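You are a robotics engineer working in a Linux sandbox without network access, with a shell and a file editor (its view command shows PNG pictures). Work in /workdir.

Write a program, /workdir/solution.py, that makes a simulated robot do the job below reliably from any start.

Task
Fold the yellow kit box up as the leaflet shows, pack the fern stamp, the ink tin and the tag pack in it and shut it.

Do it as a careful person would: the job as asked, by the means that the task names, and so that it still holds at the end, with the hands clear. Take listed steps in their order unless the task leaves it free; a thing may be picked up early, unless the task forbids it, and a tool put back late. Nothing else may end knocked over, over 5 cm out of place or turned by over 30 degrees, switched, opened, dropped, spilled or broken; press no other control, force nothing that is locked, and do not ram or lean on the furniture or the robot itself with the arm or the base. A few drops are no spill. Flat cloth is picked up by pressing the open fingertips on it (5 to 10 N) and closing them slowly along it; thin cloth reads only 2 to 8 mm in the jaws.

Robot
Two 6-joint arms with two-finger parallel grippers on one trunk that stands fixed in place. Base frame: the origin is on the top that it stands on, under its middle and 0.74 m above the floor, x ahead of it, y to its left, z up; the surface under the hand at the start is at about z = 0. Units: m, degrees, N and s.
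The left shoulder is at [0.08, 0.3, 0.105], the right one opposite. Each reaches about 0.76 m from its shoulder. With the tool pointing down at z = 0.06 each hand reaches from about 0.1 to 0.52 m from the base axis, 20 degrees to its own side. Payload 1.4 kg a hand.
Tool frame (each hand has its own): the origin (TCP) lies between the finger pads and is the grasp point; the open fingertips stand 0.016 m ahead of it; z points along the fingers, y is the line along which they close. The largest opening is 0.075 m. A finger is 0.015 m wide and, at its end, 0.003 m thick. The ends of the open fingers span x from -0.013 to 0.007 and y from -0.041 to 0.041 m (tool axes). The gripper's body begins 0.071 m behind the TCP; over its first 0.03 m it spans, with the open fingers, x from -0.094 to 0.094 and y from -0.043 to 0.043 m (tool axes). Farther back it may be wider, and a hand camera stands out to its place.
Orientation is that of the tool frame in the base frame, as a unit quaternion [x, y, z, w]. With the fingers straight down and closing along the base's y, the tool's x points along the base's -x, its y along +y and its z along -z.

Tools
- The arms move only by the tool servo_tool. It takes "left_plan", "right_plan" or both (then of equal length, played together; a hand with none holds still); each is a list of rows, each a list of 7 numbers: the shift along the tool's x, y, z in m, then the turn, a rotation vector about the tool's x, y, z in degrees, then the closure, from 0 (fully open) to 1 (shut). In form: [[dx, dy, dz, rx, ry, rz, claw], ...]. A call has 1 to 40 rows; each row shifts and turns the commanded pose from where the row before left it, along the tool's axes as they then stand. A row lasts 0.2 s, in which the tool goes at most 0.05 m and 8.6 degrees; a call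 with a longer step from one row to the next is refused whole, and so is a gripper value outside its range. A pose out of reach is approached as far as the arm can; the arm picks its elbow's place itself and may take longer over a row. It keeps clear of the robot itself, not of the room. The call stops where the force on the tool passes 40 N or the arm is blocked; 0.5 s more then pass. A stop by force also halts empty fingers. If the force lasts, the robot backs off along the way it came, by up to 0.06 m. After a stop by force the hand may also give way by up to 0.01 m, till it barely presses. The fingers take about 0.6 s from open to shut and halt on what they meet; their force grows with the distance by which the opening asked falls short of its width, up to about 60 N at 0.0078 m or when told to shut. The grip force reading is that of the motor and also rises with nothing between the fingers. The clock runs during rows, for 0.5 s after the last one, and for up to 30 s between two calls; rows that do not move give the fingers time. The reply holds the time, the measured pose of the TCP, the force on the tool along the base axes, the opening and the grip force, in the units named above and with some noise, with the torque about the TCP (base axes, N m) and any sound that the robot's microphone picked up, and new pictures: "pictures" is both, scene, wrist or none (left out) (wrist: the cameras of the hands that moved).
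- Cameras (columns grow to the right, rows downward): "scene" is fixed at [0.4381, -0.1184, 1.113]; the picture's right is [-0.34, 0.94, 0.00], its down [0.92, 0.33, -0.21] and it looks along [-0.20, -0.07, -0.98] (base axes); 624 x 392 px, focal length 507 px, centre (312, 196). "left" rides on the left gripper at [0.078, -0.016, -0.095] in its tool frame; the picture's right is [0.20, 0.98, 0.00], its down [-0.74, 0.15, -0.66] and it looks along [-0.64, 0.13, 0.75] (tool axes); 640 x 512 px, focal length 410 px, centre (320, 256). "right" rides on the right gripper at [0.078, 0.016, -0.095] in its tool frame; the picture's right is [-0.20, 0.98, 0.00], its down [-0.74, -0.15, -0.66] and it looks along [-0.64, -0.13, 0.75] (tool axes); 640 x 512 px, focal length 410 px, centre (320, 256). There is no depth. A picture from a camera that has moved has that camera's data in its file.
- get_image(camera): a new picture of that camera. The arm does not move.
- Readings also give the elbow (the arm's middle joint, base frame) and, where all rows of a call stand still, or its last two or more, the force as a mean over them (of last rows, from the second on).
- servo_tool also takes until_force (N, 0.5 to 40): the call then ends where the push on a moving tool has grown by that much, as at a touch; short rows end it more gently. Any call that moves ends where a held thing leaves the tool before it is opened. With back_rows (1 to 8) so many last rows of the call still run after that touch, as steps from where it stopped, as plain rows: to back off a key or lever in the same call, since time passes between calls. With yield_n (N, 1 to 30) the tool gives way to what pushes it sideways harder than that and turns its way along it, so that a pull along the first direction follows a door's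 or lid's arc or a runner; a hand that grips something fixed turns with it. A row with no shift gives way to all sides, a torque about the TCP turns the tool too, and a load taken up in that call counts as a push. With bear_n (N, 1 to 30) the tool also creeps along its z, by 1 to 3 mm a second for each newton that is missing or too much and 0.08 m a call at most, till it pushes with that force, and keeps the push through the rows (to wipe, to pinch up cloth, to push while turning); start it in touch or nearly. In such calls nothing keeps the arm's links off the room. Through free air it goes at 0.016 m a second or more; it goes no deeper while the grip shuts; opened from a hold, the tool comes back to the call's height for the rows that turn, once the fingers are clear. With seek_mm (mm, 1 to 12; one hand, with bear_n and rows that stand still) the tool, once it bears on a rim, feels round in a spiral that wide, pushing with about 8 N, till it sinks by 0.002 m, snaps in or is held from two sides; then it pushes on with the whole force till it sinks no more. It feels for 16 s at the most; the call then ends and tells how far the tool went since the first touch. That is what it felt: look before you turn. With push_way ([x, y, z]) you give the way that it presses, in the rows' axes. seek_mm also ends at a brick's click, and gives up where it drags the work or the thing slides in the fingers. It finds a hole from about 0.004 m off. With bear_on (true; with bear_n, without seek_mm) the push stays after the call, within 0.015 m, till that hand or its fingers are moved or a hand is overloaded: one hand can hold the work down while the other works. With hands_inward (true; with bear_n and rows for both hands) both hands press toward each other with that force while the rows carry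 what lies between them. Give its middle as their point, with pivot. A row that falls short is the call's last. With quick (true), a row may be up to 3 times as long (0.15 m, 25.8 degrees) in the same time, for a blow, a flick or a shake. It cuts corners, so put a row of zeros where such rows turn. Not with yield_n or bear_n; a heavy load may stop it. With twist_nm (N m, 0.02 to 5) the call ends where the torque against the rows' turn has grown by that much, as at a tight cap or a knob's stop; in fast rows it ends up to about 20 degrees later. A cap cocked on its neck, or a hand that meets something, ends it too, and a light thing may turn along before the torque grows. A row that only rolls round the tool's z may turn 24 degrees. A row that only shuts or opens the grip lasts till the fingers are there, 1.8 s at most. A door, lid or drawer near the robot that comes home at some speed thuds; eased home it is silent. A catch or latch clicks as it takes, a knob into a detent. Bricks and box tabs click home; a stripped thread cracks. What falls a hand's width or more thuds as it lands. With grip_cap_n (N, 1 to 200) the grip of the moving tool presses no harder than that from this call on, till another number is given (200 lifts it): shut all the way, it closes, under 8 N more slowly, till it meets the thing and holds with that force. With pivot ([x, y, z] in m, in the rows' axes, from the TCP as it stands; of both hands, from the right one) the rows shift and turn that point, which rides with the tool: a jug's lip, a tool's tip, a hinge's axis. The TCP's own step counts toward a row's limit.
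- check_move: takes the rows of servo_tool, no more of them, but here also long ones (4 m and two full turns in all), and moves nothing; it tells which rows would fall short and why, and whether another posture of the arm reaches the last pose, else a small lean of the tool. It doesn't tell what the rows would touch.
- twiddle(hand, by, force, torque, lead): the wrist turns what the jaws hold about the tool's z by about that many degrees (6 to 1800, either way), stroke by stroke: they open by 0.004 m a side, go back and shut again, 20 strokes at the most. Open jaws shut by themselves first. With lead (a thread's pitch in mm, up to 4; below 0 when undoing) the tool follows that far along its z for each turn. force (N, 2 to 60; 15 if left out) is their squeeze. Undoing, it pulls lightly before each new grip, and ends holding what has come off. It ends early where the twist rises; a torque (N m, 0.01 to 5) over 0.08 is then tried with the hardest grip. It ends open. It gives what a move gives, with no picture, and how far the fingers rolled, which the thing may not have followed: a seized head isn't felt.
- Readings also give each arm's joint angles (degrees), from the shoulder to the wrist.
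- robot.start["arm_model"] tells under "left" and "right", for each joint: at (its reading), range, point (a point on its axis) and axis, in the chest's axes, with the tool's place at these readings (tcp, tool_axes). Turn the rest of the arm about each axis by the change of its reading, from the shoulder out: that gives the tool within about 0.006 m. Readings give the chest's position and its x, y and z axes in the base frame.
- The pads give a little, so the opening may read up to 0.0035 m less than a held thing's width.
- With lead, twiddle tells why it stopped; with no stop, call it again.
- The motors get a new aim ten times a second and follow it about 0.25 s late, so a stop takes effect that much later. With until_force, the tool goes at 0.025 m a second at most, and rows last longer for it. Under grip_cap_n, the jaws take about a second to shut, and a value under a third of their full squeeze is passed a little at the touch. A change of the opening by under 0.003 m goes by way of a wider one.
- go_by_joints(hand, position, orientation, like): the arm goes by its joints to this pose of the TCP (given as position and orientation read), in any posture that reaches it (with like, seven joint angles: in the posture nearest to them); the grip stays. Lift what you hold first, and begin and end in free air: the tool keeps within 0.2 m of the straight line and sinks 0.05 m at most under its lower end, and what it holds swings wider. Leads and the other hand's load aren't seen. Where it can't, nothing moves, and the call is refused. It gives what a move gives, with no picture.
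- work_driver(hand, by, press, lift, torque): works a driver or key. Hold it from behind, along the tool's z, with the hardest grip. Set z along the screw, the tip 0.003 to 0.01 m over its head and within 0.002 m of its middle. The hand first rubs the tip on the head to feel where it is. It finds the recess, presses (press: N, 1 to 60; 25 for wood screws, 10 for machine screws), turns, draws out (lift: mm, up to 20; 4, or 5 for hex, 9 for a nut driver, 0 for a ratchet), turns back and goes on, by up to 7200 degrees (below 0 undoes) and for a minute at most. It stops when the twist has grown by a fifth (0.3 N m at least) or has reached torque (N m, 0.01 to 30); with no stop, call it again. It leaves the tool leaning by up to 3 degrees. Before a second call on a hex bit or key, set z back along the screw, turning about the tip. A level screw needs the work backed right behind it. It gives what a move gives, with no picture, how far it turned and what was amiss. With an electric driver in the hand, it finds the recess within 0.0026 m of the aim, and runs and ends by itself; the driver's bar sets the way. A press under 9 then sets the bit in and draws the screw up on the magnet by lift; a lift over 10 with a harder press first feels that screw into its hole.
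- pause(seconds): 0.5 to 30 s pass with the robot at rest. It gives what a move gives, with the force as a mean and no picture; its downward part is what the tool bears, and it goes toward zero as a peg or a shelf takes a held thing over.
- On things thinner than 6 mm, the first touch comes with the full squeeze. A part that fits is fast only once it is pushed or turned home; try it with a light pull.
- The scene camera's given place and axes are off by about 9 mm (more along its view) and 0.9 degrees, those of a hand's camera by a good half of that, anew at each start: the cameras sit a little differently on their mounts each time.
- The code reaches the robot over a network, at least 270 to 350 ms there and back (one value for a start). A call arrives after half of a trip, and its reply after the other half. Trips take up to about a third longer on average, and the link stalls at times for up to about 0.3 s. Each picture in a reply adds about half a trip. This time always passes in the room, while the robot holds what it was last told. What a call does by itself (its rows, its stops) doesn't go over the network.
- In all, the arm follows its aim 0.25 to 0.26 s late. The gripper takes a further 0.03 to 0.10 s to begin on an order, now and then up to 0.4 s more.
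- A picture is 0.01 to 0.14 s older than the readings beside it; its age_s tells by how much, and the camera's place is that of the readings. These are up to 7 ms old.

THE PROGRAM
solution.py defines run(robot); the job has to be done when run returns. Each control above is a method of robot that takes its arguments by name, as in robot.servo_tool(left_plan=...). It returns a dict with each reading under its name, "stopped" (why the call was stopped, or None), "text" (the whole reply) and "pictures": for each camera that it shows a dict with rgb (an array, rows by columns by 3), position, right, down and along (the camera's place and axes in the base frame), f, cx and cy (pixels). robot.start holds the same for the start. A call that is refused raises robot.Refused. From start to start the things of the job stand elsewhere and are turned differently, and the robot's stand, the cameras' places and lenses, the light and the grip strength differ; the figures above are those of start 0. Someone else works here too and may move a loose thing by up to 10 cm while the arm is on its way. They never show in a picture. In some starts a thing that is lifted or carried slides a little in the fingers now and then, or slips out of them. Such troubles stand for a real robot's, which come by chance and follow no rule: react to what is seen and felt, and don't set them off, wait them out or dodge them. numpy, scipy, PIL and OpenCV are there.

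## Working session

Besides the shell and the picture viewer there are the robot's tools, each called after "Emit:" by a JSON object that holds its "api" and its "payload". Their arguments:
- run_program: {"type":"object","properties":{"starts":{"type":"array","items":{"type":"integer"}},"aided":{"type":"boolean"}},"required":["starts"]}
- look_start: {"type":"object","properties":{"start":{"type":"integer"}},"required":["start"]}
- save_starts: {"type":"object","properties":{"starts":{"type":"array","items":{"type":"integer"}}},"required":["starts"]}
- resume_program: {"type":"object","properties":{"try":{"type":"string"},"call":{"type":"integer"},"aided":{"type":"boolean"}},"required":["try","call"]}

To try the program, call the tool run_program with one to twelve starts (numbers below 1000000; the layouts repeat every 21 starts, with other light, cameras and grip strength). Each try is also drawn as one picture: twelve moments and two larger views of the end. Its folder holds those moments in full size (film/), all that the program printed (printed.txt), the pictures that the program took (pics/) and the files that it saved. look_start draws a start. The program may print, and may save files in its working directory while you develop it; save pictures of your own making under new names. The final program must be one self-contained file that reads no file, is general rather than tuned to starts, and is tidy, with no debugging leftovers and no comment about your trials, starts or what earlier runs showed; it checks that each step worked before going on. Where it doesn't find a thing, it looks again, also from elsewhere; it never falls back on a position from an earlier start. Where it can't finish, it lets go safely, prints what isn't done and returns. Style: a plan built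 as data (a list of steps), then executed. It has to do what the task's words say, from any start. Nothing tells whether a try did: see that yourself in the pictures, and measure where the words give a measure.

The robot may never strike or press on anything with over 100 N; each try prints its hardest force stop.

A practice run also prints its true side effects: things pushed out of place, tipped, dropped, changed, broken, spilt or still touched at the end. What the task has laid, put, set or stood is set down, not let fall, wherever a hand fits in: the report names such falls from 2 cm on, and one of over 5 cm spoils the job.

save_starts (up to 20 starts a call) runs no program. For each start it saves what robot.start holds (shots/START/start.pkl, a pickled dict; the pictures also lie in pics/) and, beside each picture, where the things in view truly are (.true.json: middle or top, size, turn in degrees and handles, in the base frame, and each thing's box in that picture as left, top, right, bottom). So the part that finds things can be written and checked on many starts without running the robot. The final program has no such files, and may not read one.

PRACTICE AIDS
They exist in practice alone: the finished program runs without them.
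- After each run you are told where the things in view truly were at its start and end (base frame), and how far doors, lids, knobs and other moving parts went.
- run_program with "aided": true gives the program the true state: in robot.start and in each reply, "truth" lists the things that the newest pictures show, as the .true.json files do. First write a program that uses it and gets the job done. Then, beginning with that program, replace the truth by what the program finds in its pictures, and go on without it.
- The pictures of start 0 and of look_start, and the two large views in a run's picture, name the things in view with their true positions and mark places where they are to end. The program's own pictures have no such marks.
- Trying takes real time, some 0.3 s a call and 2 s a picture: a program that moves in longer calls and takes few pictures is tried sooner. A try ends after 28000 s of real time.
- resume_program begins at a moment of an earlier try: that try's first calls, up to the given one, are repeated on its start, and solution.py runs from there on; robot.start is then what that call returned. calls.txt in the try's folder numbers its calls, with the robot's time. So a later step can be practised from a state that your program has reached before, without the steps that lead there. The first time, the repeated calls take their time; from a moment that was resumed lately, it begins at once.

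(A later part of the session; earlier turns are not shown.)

```bash
cd /workdir; cat src/c_vision.py
```

```text
# ---------------------------------------------------------------- pictures

class Camera(NamedTuple):
    axes: np.ndarray        # rows: right, down, along
    place: np.ndarray
    focal: float
    centre: np.ndarray

    def project(self, points):
        local = (points - self.place) @ self.axes.T
        return local[..., :2] / np.maximum(local[..., 2:], 1) * self.focal + self.centre

    def carried(self, axes, shift):
        """This camera after a turn about the origin and a shift."""
        return self._replace(axes=self.axes @ axes.T, place=axes @ self.place + shift)

    def within(self, axes, origin):
        """This camera as told in another frame."""
        return self.carried(axes.T, -axes.T @ origin)

    def nudged(self, error, pivot=None):
        pivot = self.place if pivot is None else pivot
        axes = turn(error[3:])
        return self.carried(axes, pivot - axes @ pivot + error[:3])

    def cover(self, shape, pieces):
        """The pixels that these convex pieces cover."""
        mask = np.zeros(shape, "u1")
        for piece in pieces:
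            piece = piece[(piece - self.place) @ self.axes[2] > 8]
            if len(piece) > 2:
                cv2.fillConvexPoly(mask, cv2.convexHull(self.project(piece).clip(-4000, 4000).round().astype("i4")), 1)
        return mask


class Shot:
    """A picture with the readings that go with it."""

    def __init__(self, name, picture, reply):
        self.name = name
        self.camera = Camera(orthonormal(np.array([picture[key] for key in ("right", "down", "along")])),
                             np.array(picture["position"]) * 1000, picture["f"],
                             vec(picture["cx"], picture["cy"]) - .5)
        self.joints = {hand: read_joints(reply, hand) for hand in HANDS}
        self.openings = {hand: reply[hand + "_width"] * 1000 for hand in HANDS}
        self.rgb = cv2.GaussianBlur(np.asarray(picture["rgb"], "f4"), (0, 0), .7)
        red, green, blue = cv2.split(self.rgb)
        self.yellow = np.clip(((np.minimum(red, green * 1.2) - blue) / (red + 6) - .42) / .2, 0, 1)
        self.light = (red + green) / 2 + 4
        self.hidden = np.zeros(self.light.shape, "u1")


def sample(image, pixels):
    pixels = pixels.astype("f4")
    return cv2.remap(image, pixels[..., 0], pixels[..., 1], cv2.INTER_LINEAR, borderMode=cv2.BORDER_REPLICATE)


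def grown(mask, pixels):
    return cv2.dilate(mask.astype("u1"), cv2.getStructuringElement(cv2.MORPH_ELLIPSE, (2 * pixels + 1,) * 2))


# ---------------------------------------------------------------- fitting edges

OUTLINE, CUT, SHADE = range(3)      # card before the room, a cut edge before card, card before card


class Edges(NamedTuple):
    pixels: np.ndarray
    normals: np.ndarray
    weights: np.ndarray
    kinds: np.ndarray
    points: np.ndarray = None       # in the flat blank
    panels: np.ndarray = None


def first_card(frames, eye, points, own, margin=0):
    """The share of the way from the eye to each point at which another panel is met."""
    nearest = np.full(len(points), np.inf)
    for index, (name, (axes, shift)) in enumerate(frames.items()):
        start, rays = (eye - shift) @ axes, (points - eye) @ axes
        normals, limits = HULLS[name]
        for face in (-CARD / 2, CARD / 2):
            share = (face - start[2]) / np.where(np.abs(rays[:, 2]) < 1e-9, 1e-9, rays[:, 2])
            spots = start[:2] + share[:, None] * rays[:, :2]
            met = (share > 0) & ((spots @ normals.T - limits).max(1) < margin) & (own != index)
            nearest = np.where(met, np.minimum(nearest, share), nearest)
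    return nearest


def box_edges(shot, camera, folds):
    """The edges of the box that a camera, told in the box frame, should show."""
    frames = panel_frames(folds)
    parts = []
    for index, (name, (axes, shift)) in enumerate(frames.items()):
        rim = RIMS[name]
        flat = rim[:, :3] + Z * np.sign((camera.place - shift) @ axes[:, 2]) * CARD / 2
        parts.append((flat, flat @ axes.T + shift, rim[:, 3:6] @ axes.T, rim[:, 6:9] @ axes.T,
                      rim[:, 9] > 0, np.full(len(rim), index)))
    columns = [np.concatenate(column) for column in zip(*parts)]
    pixels = camera.project(columns[1])
    seen = ((columns[1] - camera.place) @ camera.axes[2] > 25) \
        & (pixels > 3).all(1) & (pixels < np.array(shot.hidden.shape[::-1]) - 4).all(1)
    seen[seen] = shot.hidden[pixels[seen, 1].astype(int), pixels[seen, 0].astype(int)] == 0
    flat, points, along, out, crease, own, pixels = (column[seen] for column in columns + [pixels])

    distance = np.linalg.norm(points - camera.place, axis=1)
    scale = camera.focal / distance
    tangents = camera.project(points + along) - pixels
    lengths = np.linalg.norm(tangents, axis=1) + 1e-9
    normals = tangents[:, ::-1] * (1, -1) / lengths[:, None]
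    breadth = ((camera.project(points + out) - pixels) * normals).sum(1)
    normals *= np.sign(breadth)[:, None]
    beyond = points + normals @ camera.axes[:2] * (4 + 2 / scale)[:, None]
    backed = np.isfinite(first_card(frames, camera.place, beyond, own))
    cut_width = (out * (camera.place - points)).sum(1) / distance * CARD * scale
    kinds = np.where(backed, np.where(cut_width > 1.2, CUT, SHADE), OUTLINE)
    seen = (first_card(frames, camera.place, points, own, .5) > 1 - 2.5 / distance) \
        & (np.abs(breadth) > .12 * scale) & ~(backed & crease)
    return Edges(*(column[seen] for column in (pixels, normals, np.minimum(1, lengths / 1.5), kinds, flat, own)))


def profiles(image, edges, reach):
    """The image across each edge point."""
    pixels = edges.pixels[:, None] + edges.normals[:, None] * np.arange(-reach - 4, reach + 5)[:, None]
    aside = edges.normals[:, None, ::-1] * (-1.5, 1.5)
    return sum(sample(image, pixels + k * aside) for k in (-1, 0, 1)) / 3


def strongest(steps, belief):
    """The four likeliest edges of each profile: how likely each is, and where."""
    before, middle, after = steps[:, :-2], steps[:, 1:-1], steps[:, 2:]
    belief = np.minimum(2, belief[:, 1:-1]) * ((middle >= before) & (middle > after))
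    fine = np.clip(.5 * (before - after) / np.minimum(before - 2 * middle + after, -1e-6), -.5, .5)
    places = np.arange(middle.shape[1]) - middle.shape[1] // 2 + fine
    best = np.argsort(-belief, 1)[:, :4]
    return np.take_along_axis(belief, best, 1).clip(0, 1), np.take_along_axis(places, best, 1)


def card_steps(shot, edges, reach):
    if not len(edges.pixels):
        return np.zeros((0, 4)), np.zeros((0, 4))
    yellow, light = profiles(shot.yellow, edges, reach), profiles(shot.light, edges, reach)
    card = yellow * light
    drop = (card[:, 3:-5] - card[:, 5:-3]) / light[:, 1:-7]
    shade = 2 * np.abs(light[:, 3:-5] - light[:, 5:-3]) / (light[:, 3:-5] + light[:, 5:-3])
    shaded = edges.kinds[:, None] == SHADE
    belief = np.where(shaded, np.minimum(shade * 5 - .15, .7) * yellow[:, 7:-1], drop * 2.2 - .12)
    return strongest(np.where(shaded, shade, drop), belief * yellow[:, 1:-7])


class Match(NamedTuple):
    """Model edges beside the edges found near them."""
    weights: np.ndarray
    kinds: np.ndarray
    slopes: np.ndarray      # pixels across the edge per unit of each unknown
    belief: np.ndarray
    places: np.ndarray


class Fit(NamedTuple):
    score: float
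    values: np.ndarray
    information: np.ndarray
    share: float            # of the clear edges that were found


def slopes_of(pixels_at, values, edges):
    return np.column_stack([((pixels_at(values + .01 * d) - edges.pixels) * edges.normals).sum(1) / .01
                            for d in np.eye(len(values))])


def descend(match, values, change, widths):
    """Draw the model to the found edges, minding those within ever smaller widths."""
    for width in widths:
        pull = match.belief * np.exp(-.5 * ((match.places - (match.slopes @ change)[:, None]) / width) ** 2)
        total = pull.sum(1)
        goal = (pull * match.places).sum(1) / (total + 1e-9)
        trust = match.weights * total / (total + .15) / (2 * width * width)
        information = (match.slopes.T * trust) @ match.slopes + np.eye(len(values))
        change = np.linalg.solve(information, match.slopes.T @ (trust * goal) - values)
    found = match.weights * np.minimum(1, 1.5 * pull.max(1, initial=0))
    clear = match.kinds != SHADE
    score = found.sum() - .3 * match.weights[clear].sum() - 1.5 * ((values + change) ** 2).sum()
    return Fit(score, values + change, information, found[clear].sum() / (match.weights[clear].sum() + 3))


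def align(count, match_at, reach):
    """The best values of so many unknowns, each with a prior of 0 +- 1."""
    origin = np.zeros(count)
    match = match_at(origin, reach)
    widths = np.geomspace(.43 * reach, 3, 8)
    guesses = np.random.default_rng(0).normal(size=(48, count)) * .9
    guesses[:3] = 0
    rough = [descend(match, origin, guess, widths[i % 3:]) for i, guess in enumerate(guesses)]
    seeds = [origin]
    for fit in sorted(rough, key=lambda fit: -fit.score):
        apart = [np.abs(match.slopes @ (fit.values - seed)).sum() / (len(match.kinds) + 1) for seed in seeds]
        if len(seeds) < 4 and min(apart) > 2.5:
            seeds.append(fit.values)
    fits = []
    for values in seeds:
        for near, widths in ((24, (8, 6, 4, 3)), (10, (3, 2, 2)), (6, (1.5, 1.2, 1.2))):
            fit = descend(match_at(values, near), values, origin, widths)
            values = fit.values
        fits.append(fit)
    return max(fits, key=lambda fit: fit.score)


def mount_error(shot, mount):
    """How a hand's camera truly sits, from where it shows its own fingers."""
    spread = vec(4.5, 3.5, 5, .35, .35, .35)
    rows = [((start + (end - start) * share + Y * shot.openings[shot.name] / 2) * (1, sign, 1),
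             unit(end - start) * (sign, 1, sign))
            for sign in (1, -1) for start, end in zip(FINGER_OUTLINE, FINGER_OUTLINE[1:])
            for count in [max(3, int(np.linalg.norm(end - start)))] for share in (np.arange(count) + .5) / count]
    points, along = map(np.array, zip(*rows))

    def pixels_at(values, points=points):
        return mount.nudged(values * spread).project(points)

    def match_at(values, reach):
        pixels = pixels_at(values)
        normals = np.array([unit((-y, x)) for x, y in pixels_at(values, points + .1 * along) - pixels])
        edges = Edges(pixels, normals, np.ones(len(points)), np.full(len(points), OUTLINE))
        light = profiles(np.log(shot.light + 6), edges, reach)
        rise = light[:, 5:-3] - light[:, 3:-5]
        return Match(edges.weights, edges.kinds, slopes_of(pixels_at, values, edges),
                     *strongest(np.abs(rise), np.maximum(rise, -.5 * rise) * 4 - .15))

    return align(6, match_at, 60).values * spread


# ---------------------------------------------------------------- the table from above

CELL = 3
GRID_X, GRID_Y = np.arange(-60, 760, CELL), np.arange(-720, 560, CELL)


def cell_of(points):
    """Column and row in a map of the table."""
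    return (np.asarray(points)[..., 1::-1] - (GRID_Y[0], GRID_X[0])) / CELL


def from_above(image, camera, height=0, outside=0):
    """A picture laid out on a level plane: rows along x, columns along y."""
    x, y = np.meshgrid(GRID_X, GRID_Y, indexing="ij")
    pixels = camera.project(np.dstack([x, y, np.full(x.shape, height)])).astype("f4")
    return cv2.remap(image.astype("f4"), pixels[..., 0], pixels[..., 1], cv2.INTER_LINEAR, borderValue=outside)


def stencil(outlines, radius):
    """A small map, with the origin in its middle, in which the outlines are filled."""
    half = int(radius / CELL)
    mask = np.zeros((2 * half + 1,) * 2, "u1")
    for outline in outlines:
        cv2.fillPoly(mask, [(outline[:, 1::-1] / CELL + half).round().astype("i4")], 1)
    return mask


def overlap(chart, pattern):
    return cv2.filter2D(chart.astype("f4"), -1, pattern.astype("f4"), borderType=cv2.BORDER_CONSTANT)


# ---------------------------------------------------------------- keeping track

class Tracker:
    """Estimates the box's pose and folds together with the errors of the arms and cameras."""

    BOX, SCENE, ANGLES = np.arange(3), np.arange(3, 9), np.arange(21, 21 + len(FOLDS))
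    OFFSETS = {"left": np.arange(9, 15), "right": np.arange(15, 21)}
    OFFSET_SPREAD = vec(1, 1, 1, 2.2, 2.2, 2.2)
    SHOT_SPREAD = vec(.7, .7, .7, .25, .25, .25)

    def __init__(self, start):
        self.state = np.zeros(21 + len(FOLDS))
        spread = np.r_[30, 30, 5, 6, 6, 12, .6, .6, .6, self.OFFSET_SPREAD, self.OFFSET_SPREAD, [.3] * len(FOLDS)]
        self.cov = np.diag(spread ** 2)
        self.given_mounts = {}
        for hand in HANDS:
            tcp, axes = read_pose(start, hand)
            self.given_mounts[hand] = Shot(hand, start["pictures"][hand], start).camera.within(axes, tcp)
        self.mounts = dict(self.given_mounts)

    @property
    def pose(self):
        return self.state[self.BOX]

    @property
    def folds(self):
        return dict(zip(FOLDS, self.state[self.ANGLES]))

    def reset(self, indices, values, spread):
        self.state[indices] = values
        self.cov[indices] = 0
        self.cov[:, indices] = 0
        self.cov[indices, indices] = np.square(spread)

    def expect_pose(self, spread, pose=None):
        self.reset(self.BOX, self.pose if pose is None else pose, (spread, spread, spread / 3))

    def expect_folds(self, folds, spread=6):
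        for name, angle in folds.items():
            self.reset(self.ANGLES[FOLDS.index(name)], angle, spread)

    def camera(self, shot, state=None, error=np.zeros(6)):
        state = self.state if state is None else state
        if shot.name == "scene":
            return shot.camera.nudged(state[self.SCENE]).nudged(error, vec(*state[:2], 0))
        given = self.given_mounts[shot.name]
        axes = shot.camera.axes.T @ given.axes
        read = inverse(shot.name, shot.camera.place - axes @ given.place, axes)[0]
        tcp, axes = forward(shot.name, read + state[self.OFFSETS[shot.name]])
        return self.mounts[shot.name].carried(axes, tcp).nudged(error, tcp)

    def box_view(self, shot, state, error=np.zeros(6)):
        """The camera in the box frame, and the folds."""
        camera = self.camera(shot, state, error).within(rot_z(state[2]), vec(*state[:2], 0))
        return camera, dict(zip(FOLDS, state[self.ANGLES]))

    def mark_arms(self, shot):
        pieces = [piece for hand in HANDS for piece in arm_shapes(
            hand, shot.joints[hand] + self.state[self.OFFSETS[hand]], shot.openings[hand], hand != shot.name)]
        shot.hidden = grown(self.camera(shot).cover(shot.light.shape, pieces), 5)

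    def fit_mount(self, hand, shots):
        given = self.given_mounts[hand]
        self.mounts[hand] = given.nudged(np.median([mount_error(shot, given) for shot in shots], 0))

    def search(self, shot):
        """Find the box anywhere on the table by its outline; tells how much of it is yellow."""
        self.mark_arms(shot)
        camera = self.camera(shot)
        chart = from_above((shot.yellow - .5) * (1 - shot.hidden), camera)
        ray = vec(260, -80, 0) - camera.place
        best = (-np.inf,)
        for yaw in range(-180, 180, 3):
            corners = [outline @ rot_z(yaw).T for outline in panel_corners(self.folds)]
            inside = stencil([c - np.outer(c[:, 2] / ray[2], ray) for c in corners], 340).astype("f4")
            score = overlap(chart, 2 * inside - grown(inside, 4))
            row, column = np.unravel_index(score.argmax(), score.shape)
            if score.max() > best[0]:
                share = .5 + overlap(chart, inside)[row, column] / inside.sum()
                best = score.max(), (GRID_X[row], GRID_Y[column], yaw), share
        self.expect_pose(30, best[1])
        return best[2]

    def fit(self, shots, reach):
        size = len(self.state)
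        root = np.linalg.cholesky(self.cov + 1e-9 * np.eye(size))

        def match_one(number, shot, values, reach):
            def view(values):
                error = values[size + 6 * number:][:6] * self.SHOT_SPREAD
                return self.box_view(shot, self.state + root @ values[:size], error)

            def pixels_at(values):
                camera, folds = view(values)
                axes, shifts = (np.array(part)[edges.panels] for part in zip(*panel_frames(folds).values()))
                return camera.project(np.einsum("nij,nj->ni", axes, edges.points) + shifts)

            edges = box_edges(shot, *view(values))
            return edges.weights, edges.kinds, slopes_of(pixels_at, values, edges), *card_steps(shot, edges, reach)

        def match_at(values, reach):
            parts = [match_one(number, shot, values, reach) for number, shot in enumerate(shots)]
            return Match(*map(np.concatenate, zip(*parts)))

        fit = align(size + 6 * len(shots), match_at, reach)
        prior = np.eye(len(fit.values))
        cov = np.linalg.inv(prior + (fit.information - prior) / 4)[:size, :size]   # neighbouring points err alike
        return fit, self.state + root @ fit.values[:size], root @ cov @ root.T

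    def support(self, shots, state):
        """How well the pictures bear out a state, by its edges and by its area."""
        total = 0
        for shot in shots:
            camera, folds = self.box_view(shot, state)
            edges = box_edges(shot, camera, folds)
            belief, places = card_steps(shot, edges, 6)
            found = np.minimum(1, 1.5 * (belief * np.exp(-.5 * (places / 2.2) ** 2)).max(1, initial=0))
            total += edges.weights @ (found - .3 * (edges.kinds != SHADE))
            area = camera.cover(shot.light.shape, panel_corners(folds)) > shot.hidden
            total += (shot.yellow[area] - .5).sum() / 60
        return total

    def update(self, shots, doubts=(), reach=50):
        """Fit the estimate to pictures; doubts lists, fold by fold, other states worth trying."""
        for shot in shots:
            self.mark_arms(shot)
        for indices in self.OFFSETS.values():
            self.cov[indices, indices] += (.03 * self.OFFSET_SPREAD) ** 2
        fit, state, cov = self.fit(shots, reach)
        better = {}
        for options in doubts:
            states = [state] + [self.with_folds(state, option) for option in options]
            choice = np.argmax([self.support(shots, s) - 4 * (s is not state) for s in states])
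            if choice:
                state = states[choice]
                better.update(options[choice - 1])
        if better:
            self.expect_folds(better, 4)
            fit, state, cov = self.fit(shots, reach)
        if fit.share > .5:
            self.state, self.cov = state, cov
        return fit.share

    def with_folds(self, state, folds):
        state = state.copy()
        state[self.ANGLES[[FOLDS.index(name) for name in folds]]] = list(folds.values())
        return state
```

```bash
cd /workdir/dev; cat sim.py rep.py t.py b.py tap.py devrun.py ed.py
```

```text
# rough local replica of the cell, for designing motions
import json,mujoco,copy,collections
from scipy.spatial import ConvexHull
exec(open('/workdir/dev/lib1.py').read().split('class Rig')[0]);exec(open('/workdir/dev/model.py').read());exec(open('/workdir/dev/vision.py').read())
LONG=dict(FW='front wall',WT='wall top',IW='inner wall',BW='back wall',L='lid',LF='lid flap',LS='left side',RS='right side',LFE='left front ear',RFE='right front ear',LBE='left back ear',RBE='right back ear',LLW='left lid wing',RLW='right lid wing')
LEN=dict(FW=174,WT=167,IW=167,BW=174,L=163,LF=156,LS=147,RS=147,LFE=43,RFE=43,LBE=43,RBE=43,LLW=131,RLW=131)
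GOODS={'fern stamp':((44,44,18),(.8,.68,.45)),'ink tin':((62,42,17),(.7,.12,.42)),'tag pack':((70,40,17),(.1,.5,.56))}
S=lambda v:' '.join(f'{a/1000:.6f}' for a in np.ravel(v))
F=lambda v:' '.join(f'{a:.6g}' for a in np.ravel(v))
Q0=np.array([0,0,90,0,90,0.])
class Sim:
    class Refused(Exception):pass
    def __init__(s,start,seed=None,box=None,err=1,muf=.85,mut=.45,kc=.9,edge=None):
        rng=s.rng=np.random.default_rng(start if seed is None else seed)
        st=pickle.load(open(f'/workdir/shots/{start}/start.pkl','rb'));T={t['name']:t for t in json.load(open(f'/workdir/shots/{start}/pics/000_scene.true.json'))['things']}
        s.scene={k:v for k,v in st['pictures']['scene'].items()};meshes=[]
        def mesh(P,name,attr):
            meshes.append(f'<mesh name="m{len(meshes)}" vertex="{S(P)}"/>');return f'<geom name="{name}.{len(meshes)}" type="mesh" mesh="m{len(meshes)-1}" {attr}/>'
        def prism(poly,z0,z1):return [(x,y,z) for x,y in poly for z in(z0,z1)]
        def bx(name,x0,x1,y0,y1,z0,z1,attr):
            meshes.append('');return f'<geom name="{name}.{len(meshes)}" type="box" pos="{S([(x0+x1)/2,(y0+y1)/2,(z0+z1)/2])}" size="{S([abs(x1-x0)/2,abs(y1-y0)/2,abs(z1-z0)/2])}" {attr}/>'
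        ring=lambda r,x=0,y=0,n=10:[(x+r*cos(a),y+r*sin(a)) for a in np.arange(n)*360/n]
        def rod(a,b,r):
            a,b=np.array(a,float),np.array(b,float);R=frame(b-a,[.1,1,0]);return [p+R@[x,y,0] for x,y in ring(r,n=6) for p in(a-R[:,2]*r*.7,b+R[:,2]*r*.7)]
        def panel(n):
            par,piv,ax,poly=PANELS[n];A=f'class="card"';h=CARD/2
            if n=='base':g=bx(n,-86.8,86.8,-67.5,76,-h,h,A)+bx(n,-86.8,86.8,-76.9,-73,-h,h,A)+''.join(bx(n,a,b,-73,-67.5,-h,h,A) for a,b in((-86.8,-66),(-29,29),(66,86.8)))
            elif n=='IW':g=mesh(prism([(80,-177.5),(83.5,-131.4),(-83.5,-131.4),(-80,-177.5)],-h,h),n,A)+bx('tab',32,63,-180.3,-177,-h,h,A)+bx('tab',-63,-32,-180.3,-177,-h,h,A)
            elif len(poly)==4 and len({p[0] for p in poly})==2:P=np.array(poly);g=bx(n,P[:,0].min(),P[:,0].max(),P[:,1].min(),P[:,1].max(),-h,h,A)
            else:g=mesh(prism(poly,-h,h),n,A)
            kids=''.join(panel(k) for k,v in PANELS.items() if v[0]==n)
            if par is None:
                b=box or (*np.array(T['yellow kit box']['centre'][:2])*1000,T['yellow kit box']['yaw'])
                return f'<body name="base" pos="{S([b[0],b[1],1.45])}" euler="0 0 {b[2]}"><joint type="free" armature="1e-5"/>{g}{kids}</body>'
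            k=kc*LEN[n]/1000
            return f'<body name="{n}"><joint name="{n}" pos="{S([*piv,0])}" axis="{ax[0]} {ax[1]} 0" stiffness="{k}" damping="{k*.03}" armature="1e-5" range="-90 175"/>{g}{kids}</body>'
        def arm(h):
            d=SIDE[h];c=2 if d>0 else 4;A=f'class="arm" contype="{c}" conaffinity="{15-c}"';P=hand_parts(h,0);Wt=A+' rgba=".8 .8 .8 1"'
            J=lambda i,ax:f'<joint name="{h}{i}" axis="{ax}" frictionloss="{[.4,.7,.6,.06,.06,.05][i]*rng.uniform(.6,1.4)}" armature="{.03 if i<3 else .003}"/>'
            I=lambda m,p:f'<inertial pos="{S(p)}" mass="{m}" diaginertia="{m*.002} {m*.002} {m*.002}"/>'
            fing=''.join(f'<body name="{h}f{k}" gravcomp="1"><joint name="{h}f{k}" type="slide" axis="0 {1-2*k} 0" range="0 .0378" damping="30" armature=".3" solreflimit=".004 1"/>{I(.05,(0,0,-40))}'+''.join(mesh(p,f'{h[0]}fing{"tip" if j<3 else "root"}',A) for j,p in enumerate(P[6*k:6*k+6]))+'</body>' for k in(0,1))
            return f'''<body pos="{S([60,300*d,105])}" gravcomp="1">{J(0,f"0 0 {-d}")}{I(.3,(0,0,0))}
<body pos=".02 0 0" gravcomp="1">{J(1,"0 1 0")}{I(1,(0,0,130))}{mesh(rod((0,0,0),(0,0,264),38),h[0]+"upper",Wt)}
<body pos="0 0 .264" gravcomp="1">{J(2,"0 1 0")}{I(.9,(120,0,50))}{mesh(rod((40,0,60),(245,0,60),36),h[0]+"fore",Wt)}
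<body pos=".245 0 .06" gravcomp="1">{J(3,"0 1 0")}{I(.3,(40,0,0))}{mesh(rod((74,0,0),(74,0,50),33),h[0]+"wrist",A)}
<body pos=".074 0 0" gravcomp="1">{J(4,f"0 0 {d}")}{I(.2,(0,0,0))}
<body gravcomp="1">{J(5,f"{-d} 0 0")}{I(.5,(60,0,0))}
<body name="{h}" pos=".1663 0 -.044" euler="0 90 0" gravcomp="1">{I(.01,(0,0,0))}{"".join(mesh(p,h[0]+n,A) for n,p in zip(("body","motor","rod","cam"),P[12:]))}{fing}</body></body></body></body></body></body></body>'''
        bd=T.get('goods board',dict(centre=[.35,-.32],yaw=90));sh=np.array(T['yellow t-shirt']['centre'][:2])*1000 if 'yellow t-shirt' in T else np.array([300,284.])
        b0=box or (*np.array(T['yellow kit box']['centre'][:2])*1000,T['yellow kit box']['yaw']);SP=np.array([(-110,-35),(-40,-80),(90,-80),(115,0),(70,80),(-10,95),(-100,75)])
        pts=np.vstack([v[:,:3] for v in SAMPLES.values()])@Rz(b0[2]).T+[b0[0],b0[1],0]
        while any(cv2.pointPolygonTest((SP+sh).astype('f4'),(p[0],p[1]),True)>-2 for p in pts):sh[1]+=5
        s.edge=edge or rng.choice([435,470,515]);things=''
        things+=f'<body name="goods board" pos="{F(bd["centre"][:2])} .003" euler="0 0 {bd["yaw"]}"><freejoint/>'+bx('board',-50,50,-135,135,-3,3,'mass=".11" rgba=".35 .27 .24 1"')+'</body>'
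        for i,(n,(sz,col)) in enumerate(GOODS.items()):
            p=np.array([*bd['centre'][:2],0])*1000+Rz(bd['yaw'])@[0,88*(i-1),6+sz[2]/2]
            things+=f'<body name="{n}" pos="{S(p)}" euler="0 0 {bd["yaw"]}"><freejoint/>'+bx(n.split()[1],-sz[0]/2,sz[0]/2,-sz[1]/2,sz[1]/2,-sz[2]/2,sz[2]/2,f'mass=".03" rgba="{F(col)} 1"')+'</body>'
        things+=f'<body name="yellow t-shirt" pos="{S([*sh,0])}"><joint type="slide" axis="1 0 0" frictionloss="1.2"/><joint type="slide" axis="0 1 0" frictionloss="1.2"/>'+mesh(prism([(-110,-35),(-40,-80),(90,-80),(115,0),(70,80),(-10,95),(-100,75)],1,25)+prism(ring(55),30,100),'shirt','mass=".15" rgba=".62 .5 .16 1"')+'</body>'
        fixed=bx('table',-400,s.edge,-1100,620,-30,0,'rgba=".72 .64 .52 1"')+bx('floor',-2000,3000,-3000,3000,-800,-740,'rgba=".5 .36 .26 1"')+mesh(prism(ring(50),4,25)+prism(ring(35),25,70),'mast','rgba=".2 .2 .2 1"')+mesh(prism(ring(20),0,800),'mast','rgba=".3 .3 .35 1"')
        for d in(1,-1):fixed+=bx('mount',24,92,200*d,370*d,7,20,'rgba=".2 .2 .2 1"')+mesh(prism(ring(42,60,300*d),0,60),'mount','rgba=".2 .2 .2 1" contype="8" conaffinity="1"').replace('contype="8" conaffinity="1"','contype="0" conaffinity="1"')
        body=panel('base')+arm('left')+arm('right');K=np.array([63,85,80,11,11,10.])
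        act=''.join(f'<position joint="{h}{i}" kp="{K[i]}" kv="{K[i]*.07}"/>' for h in HANDS for i in range(6))+''.join(f'<position tendon="{h}" kp="7000" forcerange="-45 45"/>' for h in HANDS)
        xml=f'''<mujoco><option timestep=".002" integrator="implicitfast" cone="elliptic" impratio="10" noslip_iterations="2"/>
<default><geom friction="{mut} .005 .0001" solref=".004 1" solimp=".98 .995 .001"/><default class="card"><geom density="170" friction=".4 .005 .0001" rgba=".85 .68 .16 1"/></default><default class="arm"><geom friction="{muf} .005 .0001" rgba=".17 .17 .18 1"/></default></default>
<asset>{"".join(meshes)}</asset><worldbody>{fixed}{body}{things}</worldbody>
<tendon>{"".join(f'<fixed name="{h}"><joint joint="{h}f0" coef="1"/><joint joint="{h}f1" coef="1"/></fixed>' for h in HANDS)}</tendon>
<equality>{"".join(f'<joint joint1="{h}f0" joint2="{h}f1" solref=".004 1" solimp=".99 .999 .001"/>' for h in HANDS)}</equality><actuator>{act}</actuator></mujoco>'''
        m=s.m=mujoco.MjModel.from_xml_string(xml);d=s.d=mujoco.MjData(m)
        s.qa={h:[m.joint(f'{h}{i}').qposadr[0] for i in range(6)] for h in HANDS};s.fa={h:[m.joint(f'{h}f{i}').qposadr[0] for i in(0,1)] for h in HANDS}
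        s.ha=[m.joint(n).qposadr[0] for n in LONG];s.set=np.zeros(len(LONG))
        s.off={h:rng.normal(size=6)*[.7,.7,.7,1.8,1.8,1.8]*err for h in HANDS}
        s.mount={h:(MOUNT[h][0]@turn(rng.normal(size=3)*.25*err),MOUNT[h][1]+rng.normal(size=3)*4*err) for h in HANDS}
        s.serr=(turn(rng.normal(size=3)*.5*err),rng.normal(size=3)*[5,5,10]*err);s.cmd={};s.aim={};s.w={};s.t=0;s.sounds=[];s.latched=set()
        for i,h in enumerate(HANDS):
            s.cmd[h]=pose(st,h);q=ik(h,*s.cmd[h])[0];s.aim[h]=q;s.w[h]=75.
            d.qpos[s.qa[h]]=d.ctrl[6*i:6*i+6]=np.radians(q+s.off[h]-Q0);d.qpos[s.fa[h]]=.0375;d.ctrl[12+i]=.075
        s.gname=[m.geom(i).name.split('.')[0] for i in range(m.ngeom)];s.touch={};s.faces=[];s.film=[];s.rows=[]
        for i in range(m.ngeom):
            if m.geom_type[i]==6:V=np.array([[a,b,c] for a in(-1,1) for b in(-1,1) for c in(-1,1)])*m.geom_size[i]
            else:k=m.geom_dataid[i];V=m.mesh_vert[m.mesh_vertadr[k]:m.mesh_vertadr[k]+m.mesh_vertnum[k]].astype(float)
            V=V*1000;fs=[]
            for e in ConvexHull(V).equations:
                if any(e[:3]@f[0]>.99999 for f in fs):continue
                P=V[np.abs(V@e[:3]+e[3])<.02];R=frame(e[:3],P[0]-P.mean(0));u=(P-P.mean(0))@R;o=np.argsort(np.arctan2(u[:,1],u[:,0]))
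                fs.append((e[:3],P[o],min(cv2.minAreaRect(u[:,:2].astype('f4'))[1])<2.9))
            s.faces.append(fs)
        s.step(.3);s.t=0;s.p0={n:d.body(n).xpos.copy() for n in('goods board','yellow t-shirt')};s.start=s.reply(['scene',*HANDS])
    def ang(s):return dict(zip(LONG,np.degrees(s.d.qpos[s.ha])))
    def step(s,T,to={}):
        m,d=s.m,s.d;n=max(1,round(T/.02));q0=dict(s.aim)
        for k in range(n):
            for i,h in enumerate(HANDS):
                if h in to:s.aim[h]=q0[h]+(to[h]-q0[h])*(k+1)/n;d.ctrl[6*i:6*i+6]=np.radians(s.aim[h]+s.off[h]-Q0)
                w=s.w[h]/1000 if s.w[h]>.01 else -.006;d.ctrl[12+i]+=min(.0025,max(-.0025,w-d.ctrl[12+i]))
            mujoco.mj_step(m,d,10)
            if k%5==0:
                a=np.degrees(d.qpos[s.ha]);up=.63*(a-8);s.set+=np.where(up>s.set,up-s.set,np.minimum(0,a+8-s.set))*.1/2
                m.qpos_spring[s.ha]=np.radians(s.set);f=np.zeros(6);tot=collections.Counter()
                for i,(g1,g2) in enumerate(d.contact.geom):
                    mujoco.mj_contactForce(m,d,i,f);tot['-'.join(sorted((s.gname[g1],s.gname[g2])))]+=f[0]
                for key,v in tot.items():s.touch[key]=max(s.touch.get(key,0),v)
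                A=s.ang();Fm=panel_frames(A);p=Fm['IW'][0]@[0,-180,0]+Fm['IW'][1]
                if 'tab' not in s.latched and p[1]<-68.5 and p[2]<2 and A['FW']>70:s.latched.add('tab');s.sounds.append('click')
        s.t+=T
    def true(s,h):b=s.d.body(h);return b.xpos*1000,b.xmat.reshape(3,3).copy()
    def render(s,C,t,f,W,H):
        img=np.full((H,W,3),120,'u1');zb=np.zeros((H,W),'f4');d=s.d
        for i,fs in enumerate(s.faces):
            R=C@d.geom_xmat[i].reshape(3,3);o=C@(d.geom_xpos[i]*1000-t)
            for n,P,thin in fs:
                nc=R@n;Q=P@R.T+o;k=nc@Q[0]
                if k>-1e-3 or Q[:,2].max()<20:continue
                if Q[:,2].min()<20:
                    L=[]
                    for a,b in zip(Q,np.roll(Q,-1,0)):
                        if a[2]>=20:L.append(a)
                        if (a[2]<20)!=(b[2]<20):L.append(a+(b-a)*(20-a[2])/(b[2]-a[2]))
                    Q=np.array(L)
                uv=Q[:,:2]/Q[:,2:]*f+[W/2-.5,H/2-.5];x0,y0=np.maximum(np.ceil(uv.min(0)),0).astype(int);x1,y1=np.minimum(np.floor(uv.max(0))+1,[W,H]).astype(int)
                if x1<=x0 or y1<=y0:continue
                u,v=np.arange(x0,x1,dtype='f4')[None],np.arange(y0,y1,dtype='f4')[:,None]
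                iz=float(nc[0]/f/k)*(u-W/2+.5)+(float(nc[1]/f/k)*(v-H/2+.5)+float(nc[2]/k));ok=iz>zb[y0:y1,x0:x1]
                for a,b in zip(uv.tolist(),np.roll(uv,-1,0).tolist()):ok&=(b[0]-a[0])*(v-a[1])<=(b[1]-a[1])*(u-a[0])
                sh=.62+.38*max(0,(C.T@nc)@unit([.3,-.4,1]))
                if thin and (s.gname[i] in PANELS or s.gname[i]=='tab'):sh*=.45
                zb[y0:y1,x0:x1][ok]=iz[ok];img[y0:y1,x0:x1][ok]=s.m.geom_rgba[i,:3]*sh*220
        return cv2.GaussianBlur(img,(0,0),.6)
    def picture(s,c):
        if c=='scene':
            p=dict(s.scene);C=orth(np.array([p['right'],p['down'],p['along']]));H,W=p['rgb'].shape[:2]
            p['rgb']=s.render(C@s.serr[0],np.array(p['position'])*1000+s.serr[1],p['f'],W,H);return p
        P,R=s.true(c);C,t=s.mount[c];rgb=s.render(C@R.T,P+R@t,410,640,512);P,R=fk(c,s.q(c));C=MOUNT[c][0]@R.T
        return dict(rgb=rgb,position=(P+R@MOUNT[c][1])/1000,right=C[0],down=C[1],along=C[2],f=410.,cx=320.,cy=256.)
    def view(s,az=-20,el=30,dist=620,f=620,W=420,H=330):
        c=s.d.body('base').xpos*1000+[30,0,50];v=Rz(az)@[cos(el),0,sin(el)];R=frame(-v,np.cross(Z,v));return s.render(R.T,c+v*dist,f,W,H)
    def q(s,h):return np.degrees(s.d.qpos[s.qa[h]])+Q0-s.off[h]
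    def reply(s,cams=()):
        r=dict(t=round(s.t,1),stopped=None,text=' '.join(s.sounds),pictures={c:s.picture(c) for c in cams});d=s.d
        if s.sounds:r['sound']=s.sounds;s.sounds=[]
        for i,h in enumerate(HANDS):
            q=s.q(h);P,R=fk(h,q);J=jac(h,q,np.zeros(3));J[:3]/=1000;w=-np.linalg.solve(J.T,d.actuator_force[6*i:6*i+6])
            r.update({h+'_position':list(P/1000),h+'_orientation':list(Rot.from_matrix(R).as_quat()),h+'_contact_force':[round(float(a),1) for a in w[:3]+s.rng.normal(size=3)*.5],h+'_width':float(d.qpos[s.fa[h]].sum()),h+'_grip_force':max(0,-d.actuator_force[12+i]),h+'_joint angles':list(q)})
        def th(n,b):R=d.body(b).xmat.reshape(3,3);return dict(name=n,centre=list(d.body(b).xpos),yaw=np.degrees(np.arctan2(R[1,0],R[0,0])),tilt=np.degrees(np.arccos(min(1,R[2,2]))))
        r['truth']=[th('yellow kit box','base')]+[th(n,n) for n in[*GOODS,*s.p0]]+[dict(name='yellow kit box '+LONG[k],now=v) for k,v in s.ang().items()]
        r['contacts']={k:round(v,1) for k,v in s.touch.items() if v>.3};s.touch={}
        s.film.append(d.qpos.copy())
        return r
    def servo_tool(s,left_plan=None,right_plan=None,pictures=None,grip_cap_n=None,until_force=None):
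        P={h:p for h,p in zip(HANDS,(left_plan,right_plan)) if p};n=len(next(iter(P.values())));s.step(.16)
        for h,p in P.items():
            if len(p)!=n or n>40 or any(np.linalg.norm(r[:3])>.05 or np.linalg.norm(r[3:6])>8.6 or not 0<=r[6]<=1 for r in p):raise s.Refused('bad rows')
            if grip_cap_n:s.m.actuator_forcerange[12+HANDS.index(h),0]=-min(45,grip_cap_n)
        for k in range(n):
            to={}
            for h,p in P.items():
                a,R=s.cmd[h];s.cmd[h]=(a+R@np.array(p[k][:3])*1000,R@turn(p[k][3:6]));to[h],mg=ik(h,*s.cmd[h]);s.w[h]=75*(1-p[k][6])
                for nm,pt in(('cam',(98,-16*SIDE[h],-105)),('fin',(-94,0,-70))):
                    c=s.cmd[h][0]+s.cmd[h][1]@pt;dd=np.hypot(c[0]-60,c[1]-300*SIDE[h])
                    if dd<100 and c[2]<220:s.touch[h[0]+nm+'-mount!']=max(s.touch.get(h[0]+nm+'-mount!',0),110-dd)
                if mg<-.01:print('!! OUT OF REACH',h,to[h]);to[h]=np.clip(to[h],*LIM.T)
            s.step(.2,to);s.rows.append((s.t,s.d.qpos.copy()))
        s.step(.26);r=s.reply({'both':['scene',*P],'scene':['scene'],'wrist':list(P)}.get(pictures,[]));s.step(.16);s.t+=.24;return r
    def get_image(s,camera):s.step(.4);return s.reply([camera])
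    def pause(s,seconds):s.step(seconds+.3);return s.reply()
    def strip(s,t0,t1,n=12,cols=4,**k):
        q=s.d.qpos.copy();ims=[];T=np.array([r[0] for r in s.rows])
        for t in (np.linspace(t0,t1,n) if np.isscalar(t0) else t0):
            s.d.qpos[:]=s.rows[np.abs(T-t).argmin()][1];mujoco.mj_kinematics(s.m,s.d);im=s.view(**k)[:,:,::-1].copy();cv2.putText(im,f'{t:.0f}',(4,18),0,.6,(0,0,255),2);ims.append(im)
        s.d.qpos[:]=q;mujoco.mj_forward(s.m,s.d);sheet(ims,cols,ims[0].shape[1])
exec(open('/workdir/dev/dbg.py').read())
def section(s,times,axis='y',lo=-200,hi=20,zh=150,k=1.5,cols=4):
    "side view outline in the box frame"
    q=s.d.qpos.copy();T=np.array([r[0] for r in s.rows]);ims=[];o=None
    for t in times:
        s.d.qpos[:]=s.rows[np.abs(T-t).argmin()][1];mujoco.mj_kinematics(s.m,s.d)
        if o is None:b=s.d.body('base');o=b.xpos*[1000,1000,0];B=b.xmat.reshape(3,3).copy();e=B[:,'xy'.index(axis)]
        im=np.full((int(zh*k)+8,int((hi-lo)*k),3),255,'u1');cv2.line(im,(0,int(zh*k)),(9999,int(zh*k)),(0,0,0))
        for i,fs in enumerate(s.faces):
            n=s.gname[i]
            if n in('table','floor','mount','shirt','board'):continue
            P=np.vstack([f[1] for f in fs])@s.d.geom_xmat[i].reshape(3,3).T+s.d.geom_xpos[i]*1000-o
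            col=(0,130,220) if n in PANELS or n=='tab' else (200,0,0) if n[0]=='r' else (0,160,0) if n[0]=='l' else (150,150,150)
            cv2.polylines(im,[cv2.convexHull((np.c_[P@e-lo,zh-P[:,2]]*k*8).astype('i4'))],True,col,1,cv2.LINE_AA,3)
        cv2.putText(im,f'{t:.1f}',(4,16),0,.5,(0,0,255),1);im[:,-1]=0;ims.append(im)
    s.d.qpos[:]=q;mujoco.mj_forward(s.m,s.d);sheet(ims,cols,ims[0].shape[1])
import os;os.environ['OMP_NUM_THREADS']=os.environ['OPENBLAS_NUM_THREADS']='1'
import sim as SM,glob,pickle,sys
exec(open('/workdir/dev/ld.py').read())
for _f in sorted(glob.glob('/workdir/src/[d-z]_*.py'))+['/workdir/dev/tap.py','/workdir/dev/devrun.py']:exec(compile(open(_f).read(),_f,'exec'))
cv2.setNumThreads(1)
TAG='a'
def HOOK(job,step):
    if TAG:S=job.robot.robot;rows=S.rows;S.rows=[];S.film=[];pickle.dump((S,job.robot.n,_snap(job)),open(f'/tmp/cp_{TAG}_{step.name}.pkl','wb'));S.rows=rows
def fresh(start,last=None,quiet=False,**k):return run(SM.Sim(start,**k),main=steps('',last),out=None,quiet=quiet)
def again(first,last=None,quiet=False,main=None,tag=None):
    S,n,blob=pickle.load(open(glob.glob(f'/tmp/cp_{tag or TAG}_*{first}*')[0],'rb'));S.start=S.reply();S.t0=S.t
    return run(S,(n,blob),main or steps(first,last),out=None,quiet=quiet)
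exec(open('rep.py').read())
for a in sys.argv[2:]:
    TAG='s'+a;print('#### start',a);j=fresh(int(a),sys.argv[1],edge=440)
# b.py [-r RUN CALL] [first [last]] | [-x exp.py]
import sys,pickle,glob
a=sys.argv[1:];src=''.join(open(f).read() for f in sorted(glob.glob('/workdir/src/*.py')))
if a[:1]!=['final']:
    src+=''.join(open('/workdir/dev/'+f).read() for f in('tap.py','devrun.py'))
    if a[:1]==['-r']:
        e=[e for e in pickle.load(open(glob.glob(f'/workdir/runs/{a[1]}*')[0]+'/log.pkl','rb')) if e['n']==int(a[2])][0];src+=f"RESUME=({e['n']},{e['keep']!r})\n";a=a[3:]
    src+=open('/workdir/dev/'+a[1]).read() if a[:1]==['-x'] else f"MAIN=steps(*{a!r})\n"
open('/workdir/solution.py','w').write(src);compile(src,'s','exec')
import sys,pickle,inspect
class Tap:
    "logs every call"
    def __init__(s,robot,n=0):
        s.robot=robot;s.start=robot.start;s.Refused=robot.Refused;s.n=n;s.log=[];s.T={};s.shown={};s.quiet=False;s.lastc={};s.keep=None;s.truth(s.start)
    def truth(s,r):
        o=''
        for t in sorted(r.get('truth',[]),key=lambda t:t['name']):
            n=t['name']
            if 'now' in t and 'yellow' in n:k=''.join(w[0] for w in n.split()[3:]).upper();v=np.array([t['now']]);s.T[k]=t['now']
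            elif n in('yellow kit box','fern stamp','ink tin','tag pack','goods board','yellow t-shirt'):k=n.split()[-1];v=s.T[k]=np.array([*np.array(t['centre'])*1000,t.get('yaw',0),t.get('tilt',0)])
            else:continue
            if k not in s.shown:s.shown[k]=v if len(v)>1 else v*0
            if np.abs(s.shown[k]-v).max()>1.4:o+=f" {k}={','.join(f'{a:.0f}' for a in v.round()+0)}";s.shown[k]=v
        return o
    def __getattr__(s,name):
        if name.startswith('__') or name=='robot':raise AttributeError(name)
        def call(**k):
            st=[f for f in inspect.stack(0)[1:] if f.function not in('_play','move','swing','wait','<module>','<listcomp>','shoot','<dictcomp>')];tag=st[0].function
            r=getattr(s.robot,name)(**k);s.n+=1;o=f"#{s.n} {tag} t{r.get('t',0):.0f}"
            for h in('left','right'):
                if h+'_plan' in k:o+=f" {h[0]}F{','.join(f'{a:.0f}' for a in np.round(r[h+'_contact_force'])+0)} w{r[h+'_width']*1000:.0f}"
            tr=s.truth(r);c={a:round(v) for a,v in r.get('contacts',{}).items() if any(p in a for p in('root','body','motor','rod','cam','wrist','fore','upper','mast','mount','shirt')) and a!='shirt-table'}
            c,s.lastc={a:v for a,v in c.items() if v>s.lastc.get(a,0)*1.5+1},c
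            snd=[l for l in r.get('text','').split('\n') if any(w in l.lower() for w in('sound','click','thud','heard'))]
            if not s.quiet and (tr or c or snd or r.get('stopped')):print(o,tr,c or '',r.get('stopped') or '',*snd)
            s.log.append(dict(n=s.n,tag=tag,r=r,T=dict(s.T),line=o,keep=s.keep and s.keep()));return r
        return call

import traceback,zlib
def _short(n):return {'flap':'LF','left wing':'LLW','right wing':'RLW'}.get(n) or ''.join(w[0] for w in n.split()).upper()
def _snap(job):
    cp=lambda o,*skip:{k:v for k,v in o.__dict__.items() if k not in skip}
    a=cp(job.arms,'robot','reply','heard');a['aim']={h:tuple(v) for h,v in a['aim'].items()};t=cp(job.tracker)
    for k in('mounts','given_mounts'):t[k]={h:tuple(v) for h,v in t[k].items()}
    return zlib.compress(pickle.dumps((cp(job,'robot','arms','tracker'),a,t,job.robot.T)))
def _restore(blob,robot):
    j,a,t,T=pickle.loads(zlib.decompress(blob));job=Job.__new__(Job);job.__dict__.update(j);job.robot=robot
    job.arms=Arms.__new__(Arms);job.arms.__dict__.update(a,robot=robot,heard='',aim={h:Aim(*v) for h,v in a['aim'].items()})
    job.tracker=Tracker.__new__(Tracker);job.tracker.__dict__.update(t,**{k:{h:Camera(*v) for h,v in t[k].items()} for k in('mounts','given_mounts')})
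    if robot:robot.T={**T,**robot.T};robot.shown={k:np.atleast_1d(v) for k,v in robot.T.items()};job.arms.reply=robot.start if 'left_position' in robot.start else robot.pause(seconds=.5)
    return job
_final_run=run;_update=Tracker.update;_carry=carry_out
def run(robot,resume=None,main=None,out='out.txt',quiet=False):
    resume=resume or globals().get('RESUME');main=main or globals().get('MAIN');so=sys.stdout
    if out:sys.stdout=open(out,'w')
    tap=Tap(robot,resume[0] if resume else 0);tap.quiet=quiet;job=_restore(resume[1],tap) if resume else Job(tap);tap.keep=lambda:_snap(job);fits=[]
    def update(s,shots,doubts=(),reach=50):
        f0=s.folds;sd=dict(zip(FOLDS,np.diag(s.cov)[s.ANGLES]**.5));fits.append(dict(n=tap.n,k=len(shots),keep=_snap(job),doubts=doubts,reach=reach))
        sh=_update(s,shots,doubts,reach);T=dict(tap.T);o=''
        if 'IW' in T and 'WT' in T:T['IW']=(T['IW']+T['WT'])/2
        e=wrap(s.pose-T['box'][[0,1,3]]) if 'box' in T else s.pose
        for n,v in s.folds.items():
            t=T.get(_short(n))
            if sd[n]>3 or (t is not None and abs(t-v)>4):o+=f" {_short(n)}~{v:.0f}"+(f"({t:.0f})" if t is not None and abs(t-v)>2 else '')
        if o or sh<.7 or ('box' in T and np.abs(e).max()>3) or ('box' not in T and len(shots)>2):print(f"   @{tap.n} see{len(shots)} {sh:.2f} {e[0]:.1f},{e[1]:.1f},{e[2]:.1f}{o}")
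        return sh
    Tracker.update=update
    def carry(job,step):
        if tap.log:tap.log[-1]['keep']=_snap(job)
        if 'HOOK' in globals():HOOK(job,step)
        print(f'== @{tap.n} {step.name}');return _carry(job,step)
    globals()['carry_out']=carry
    try:(main or steps())(job)
    except Exception:print(traceback.format_exc()[-700:])
    finally:
        if tap.log:tap.log[-1]['keep']=_snap(job)
        print(f'== @{tap.n} end t={job.arms.reply["t"]}')
        if out:pickle.dump(tap.log,open('log.pkl','wb'));pickle.dump(fits,open('fits.pkl','wb'));sys.stdout.close();sys.stdout=so
    return job
def steps(first='',last=None):
    def main(job):
        a=[first in s.name for s in PLAN].index(True)
        for s in PLAN[a:]:
            if not carry_out(job,s):print('NOT DONE',s.name);return False
            if last and last in s.name:break
        return True
    return main
def P(job,label,hand,*keys):
    T=job.robot.T;b=T['box'];B=rot_z(b[3]);O=vec(b[0],b[1],0);A=job.arms;f=lambda v,d=1:','.join(f'{a:.{d}f}' for a in v)
    print(f"#{job.robot.n} t{A.reply['t']:.0f} {label} act {f((A.actual(hand)-O)@B)} lag {f((A.aim[hand].point-A.actual(hand))@B,0)} z {f((forward(hand,A.true_joints(hand))[1][:,2]@B*57.3)[:2],0)} F {f(A.force(hand)@B,0)} w{A.opening(hand):.1f} g{A.reply[hand+'_grip_force']:.0f} box {f(b[[0,1,3]],0)}",*[f'{k}={T.get(k,0):.1f}' for k in keys])
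# helpers for editing the sources
import re,glob
def _f(key):return glob.glob(f'/workdir/src/{key}_*.py')[0]
def rep(key,old,new):
    s=open(_f(key)).read();assert s.count(old)==1,(s.count(old),old);open(_f(key),'w').write(s.replace(old,new))
def fn(key,name,new):
    "replace a top-level def"
    s=open(_f(key)).read();m=re.search(rf'^def {name}\(.*?(?=^\S|\Z)',s[s.index(f'\ndef {name}(')+1:].replace(f'def {name}(',f'def {name}(',1),re.S|re.M);old=m.group(0)
    tail=old[len(old.rstrip('\n')):];open(_f(key),'w').write(s.replace(old,new.strip('\n')+tail if new.strip() else ''))
```

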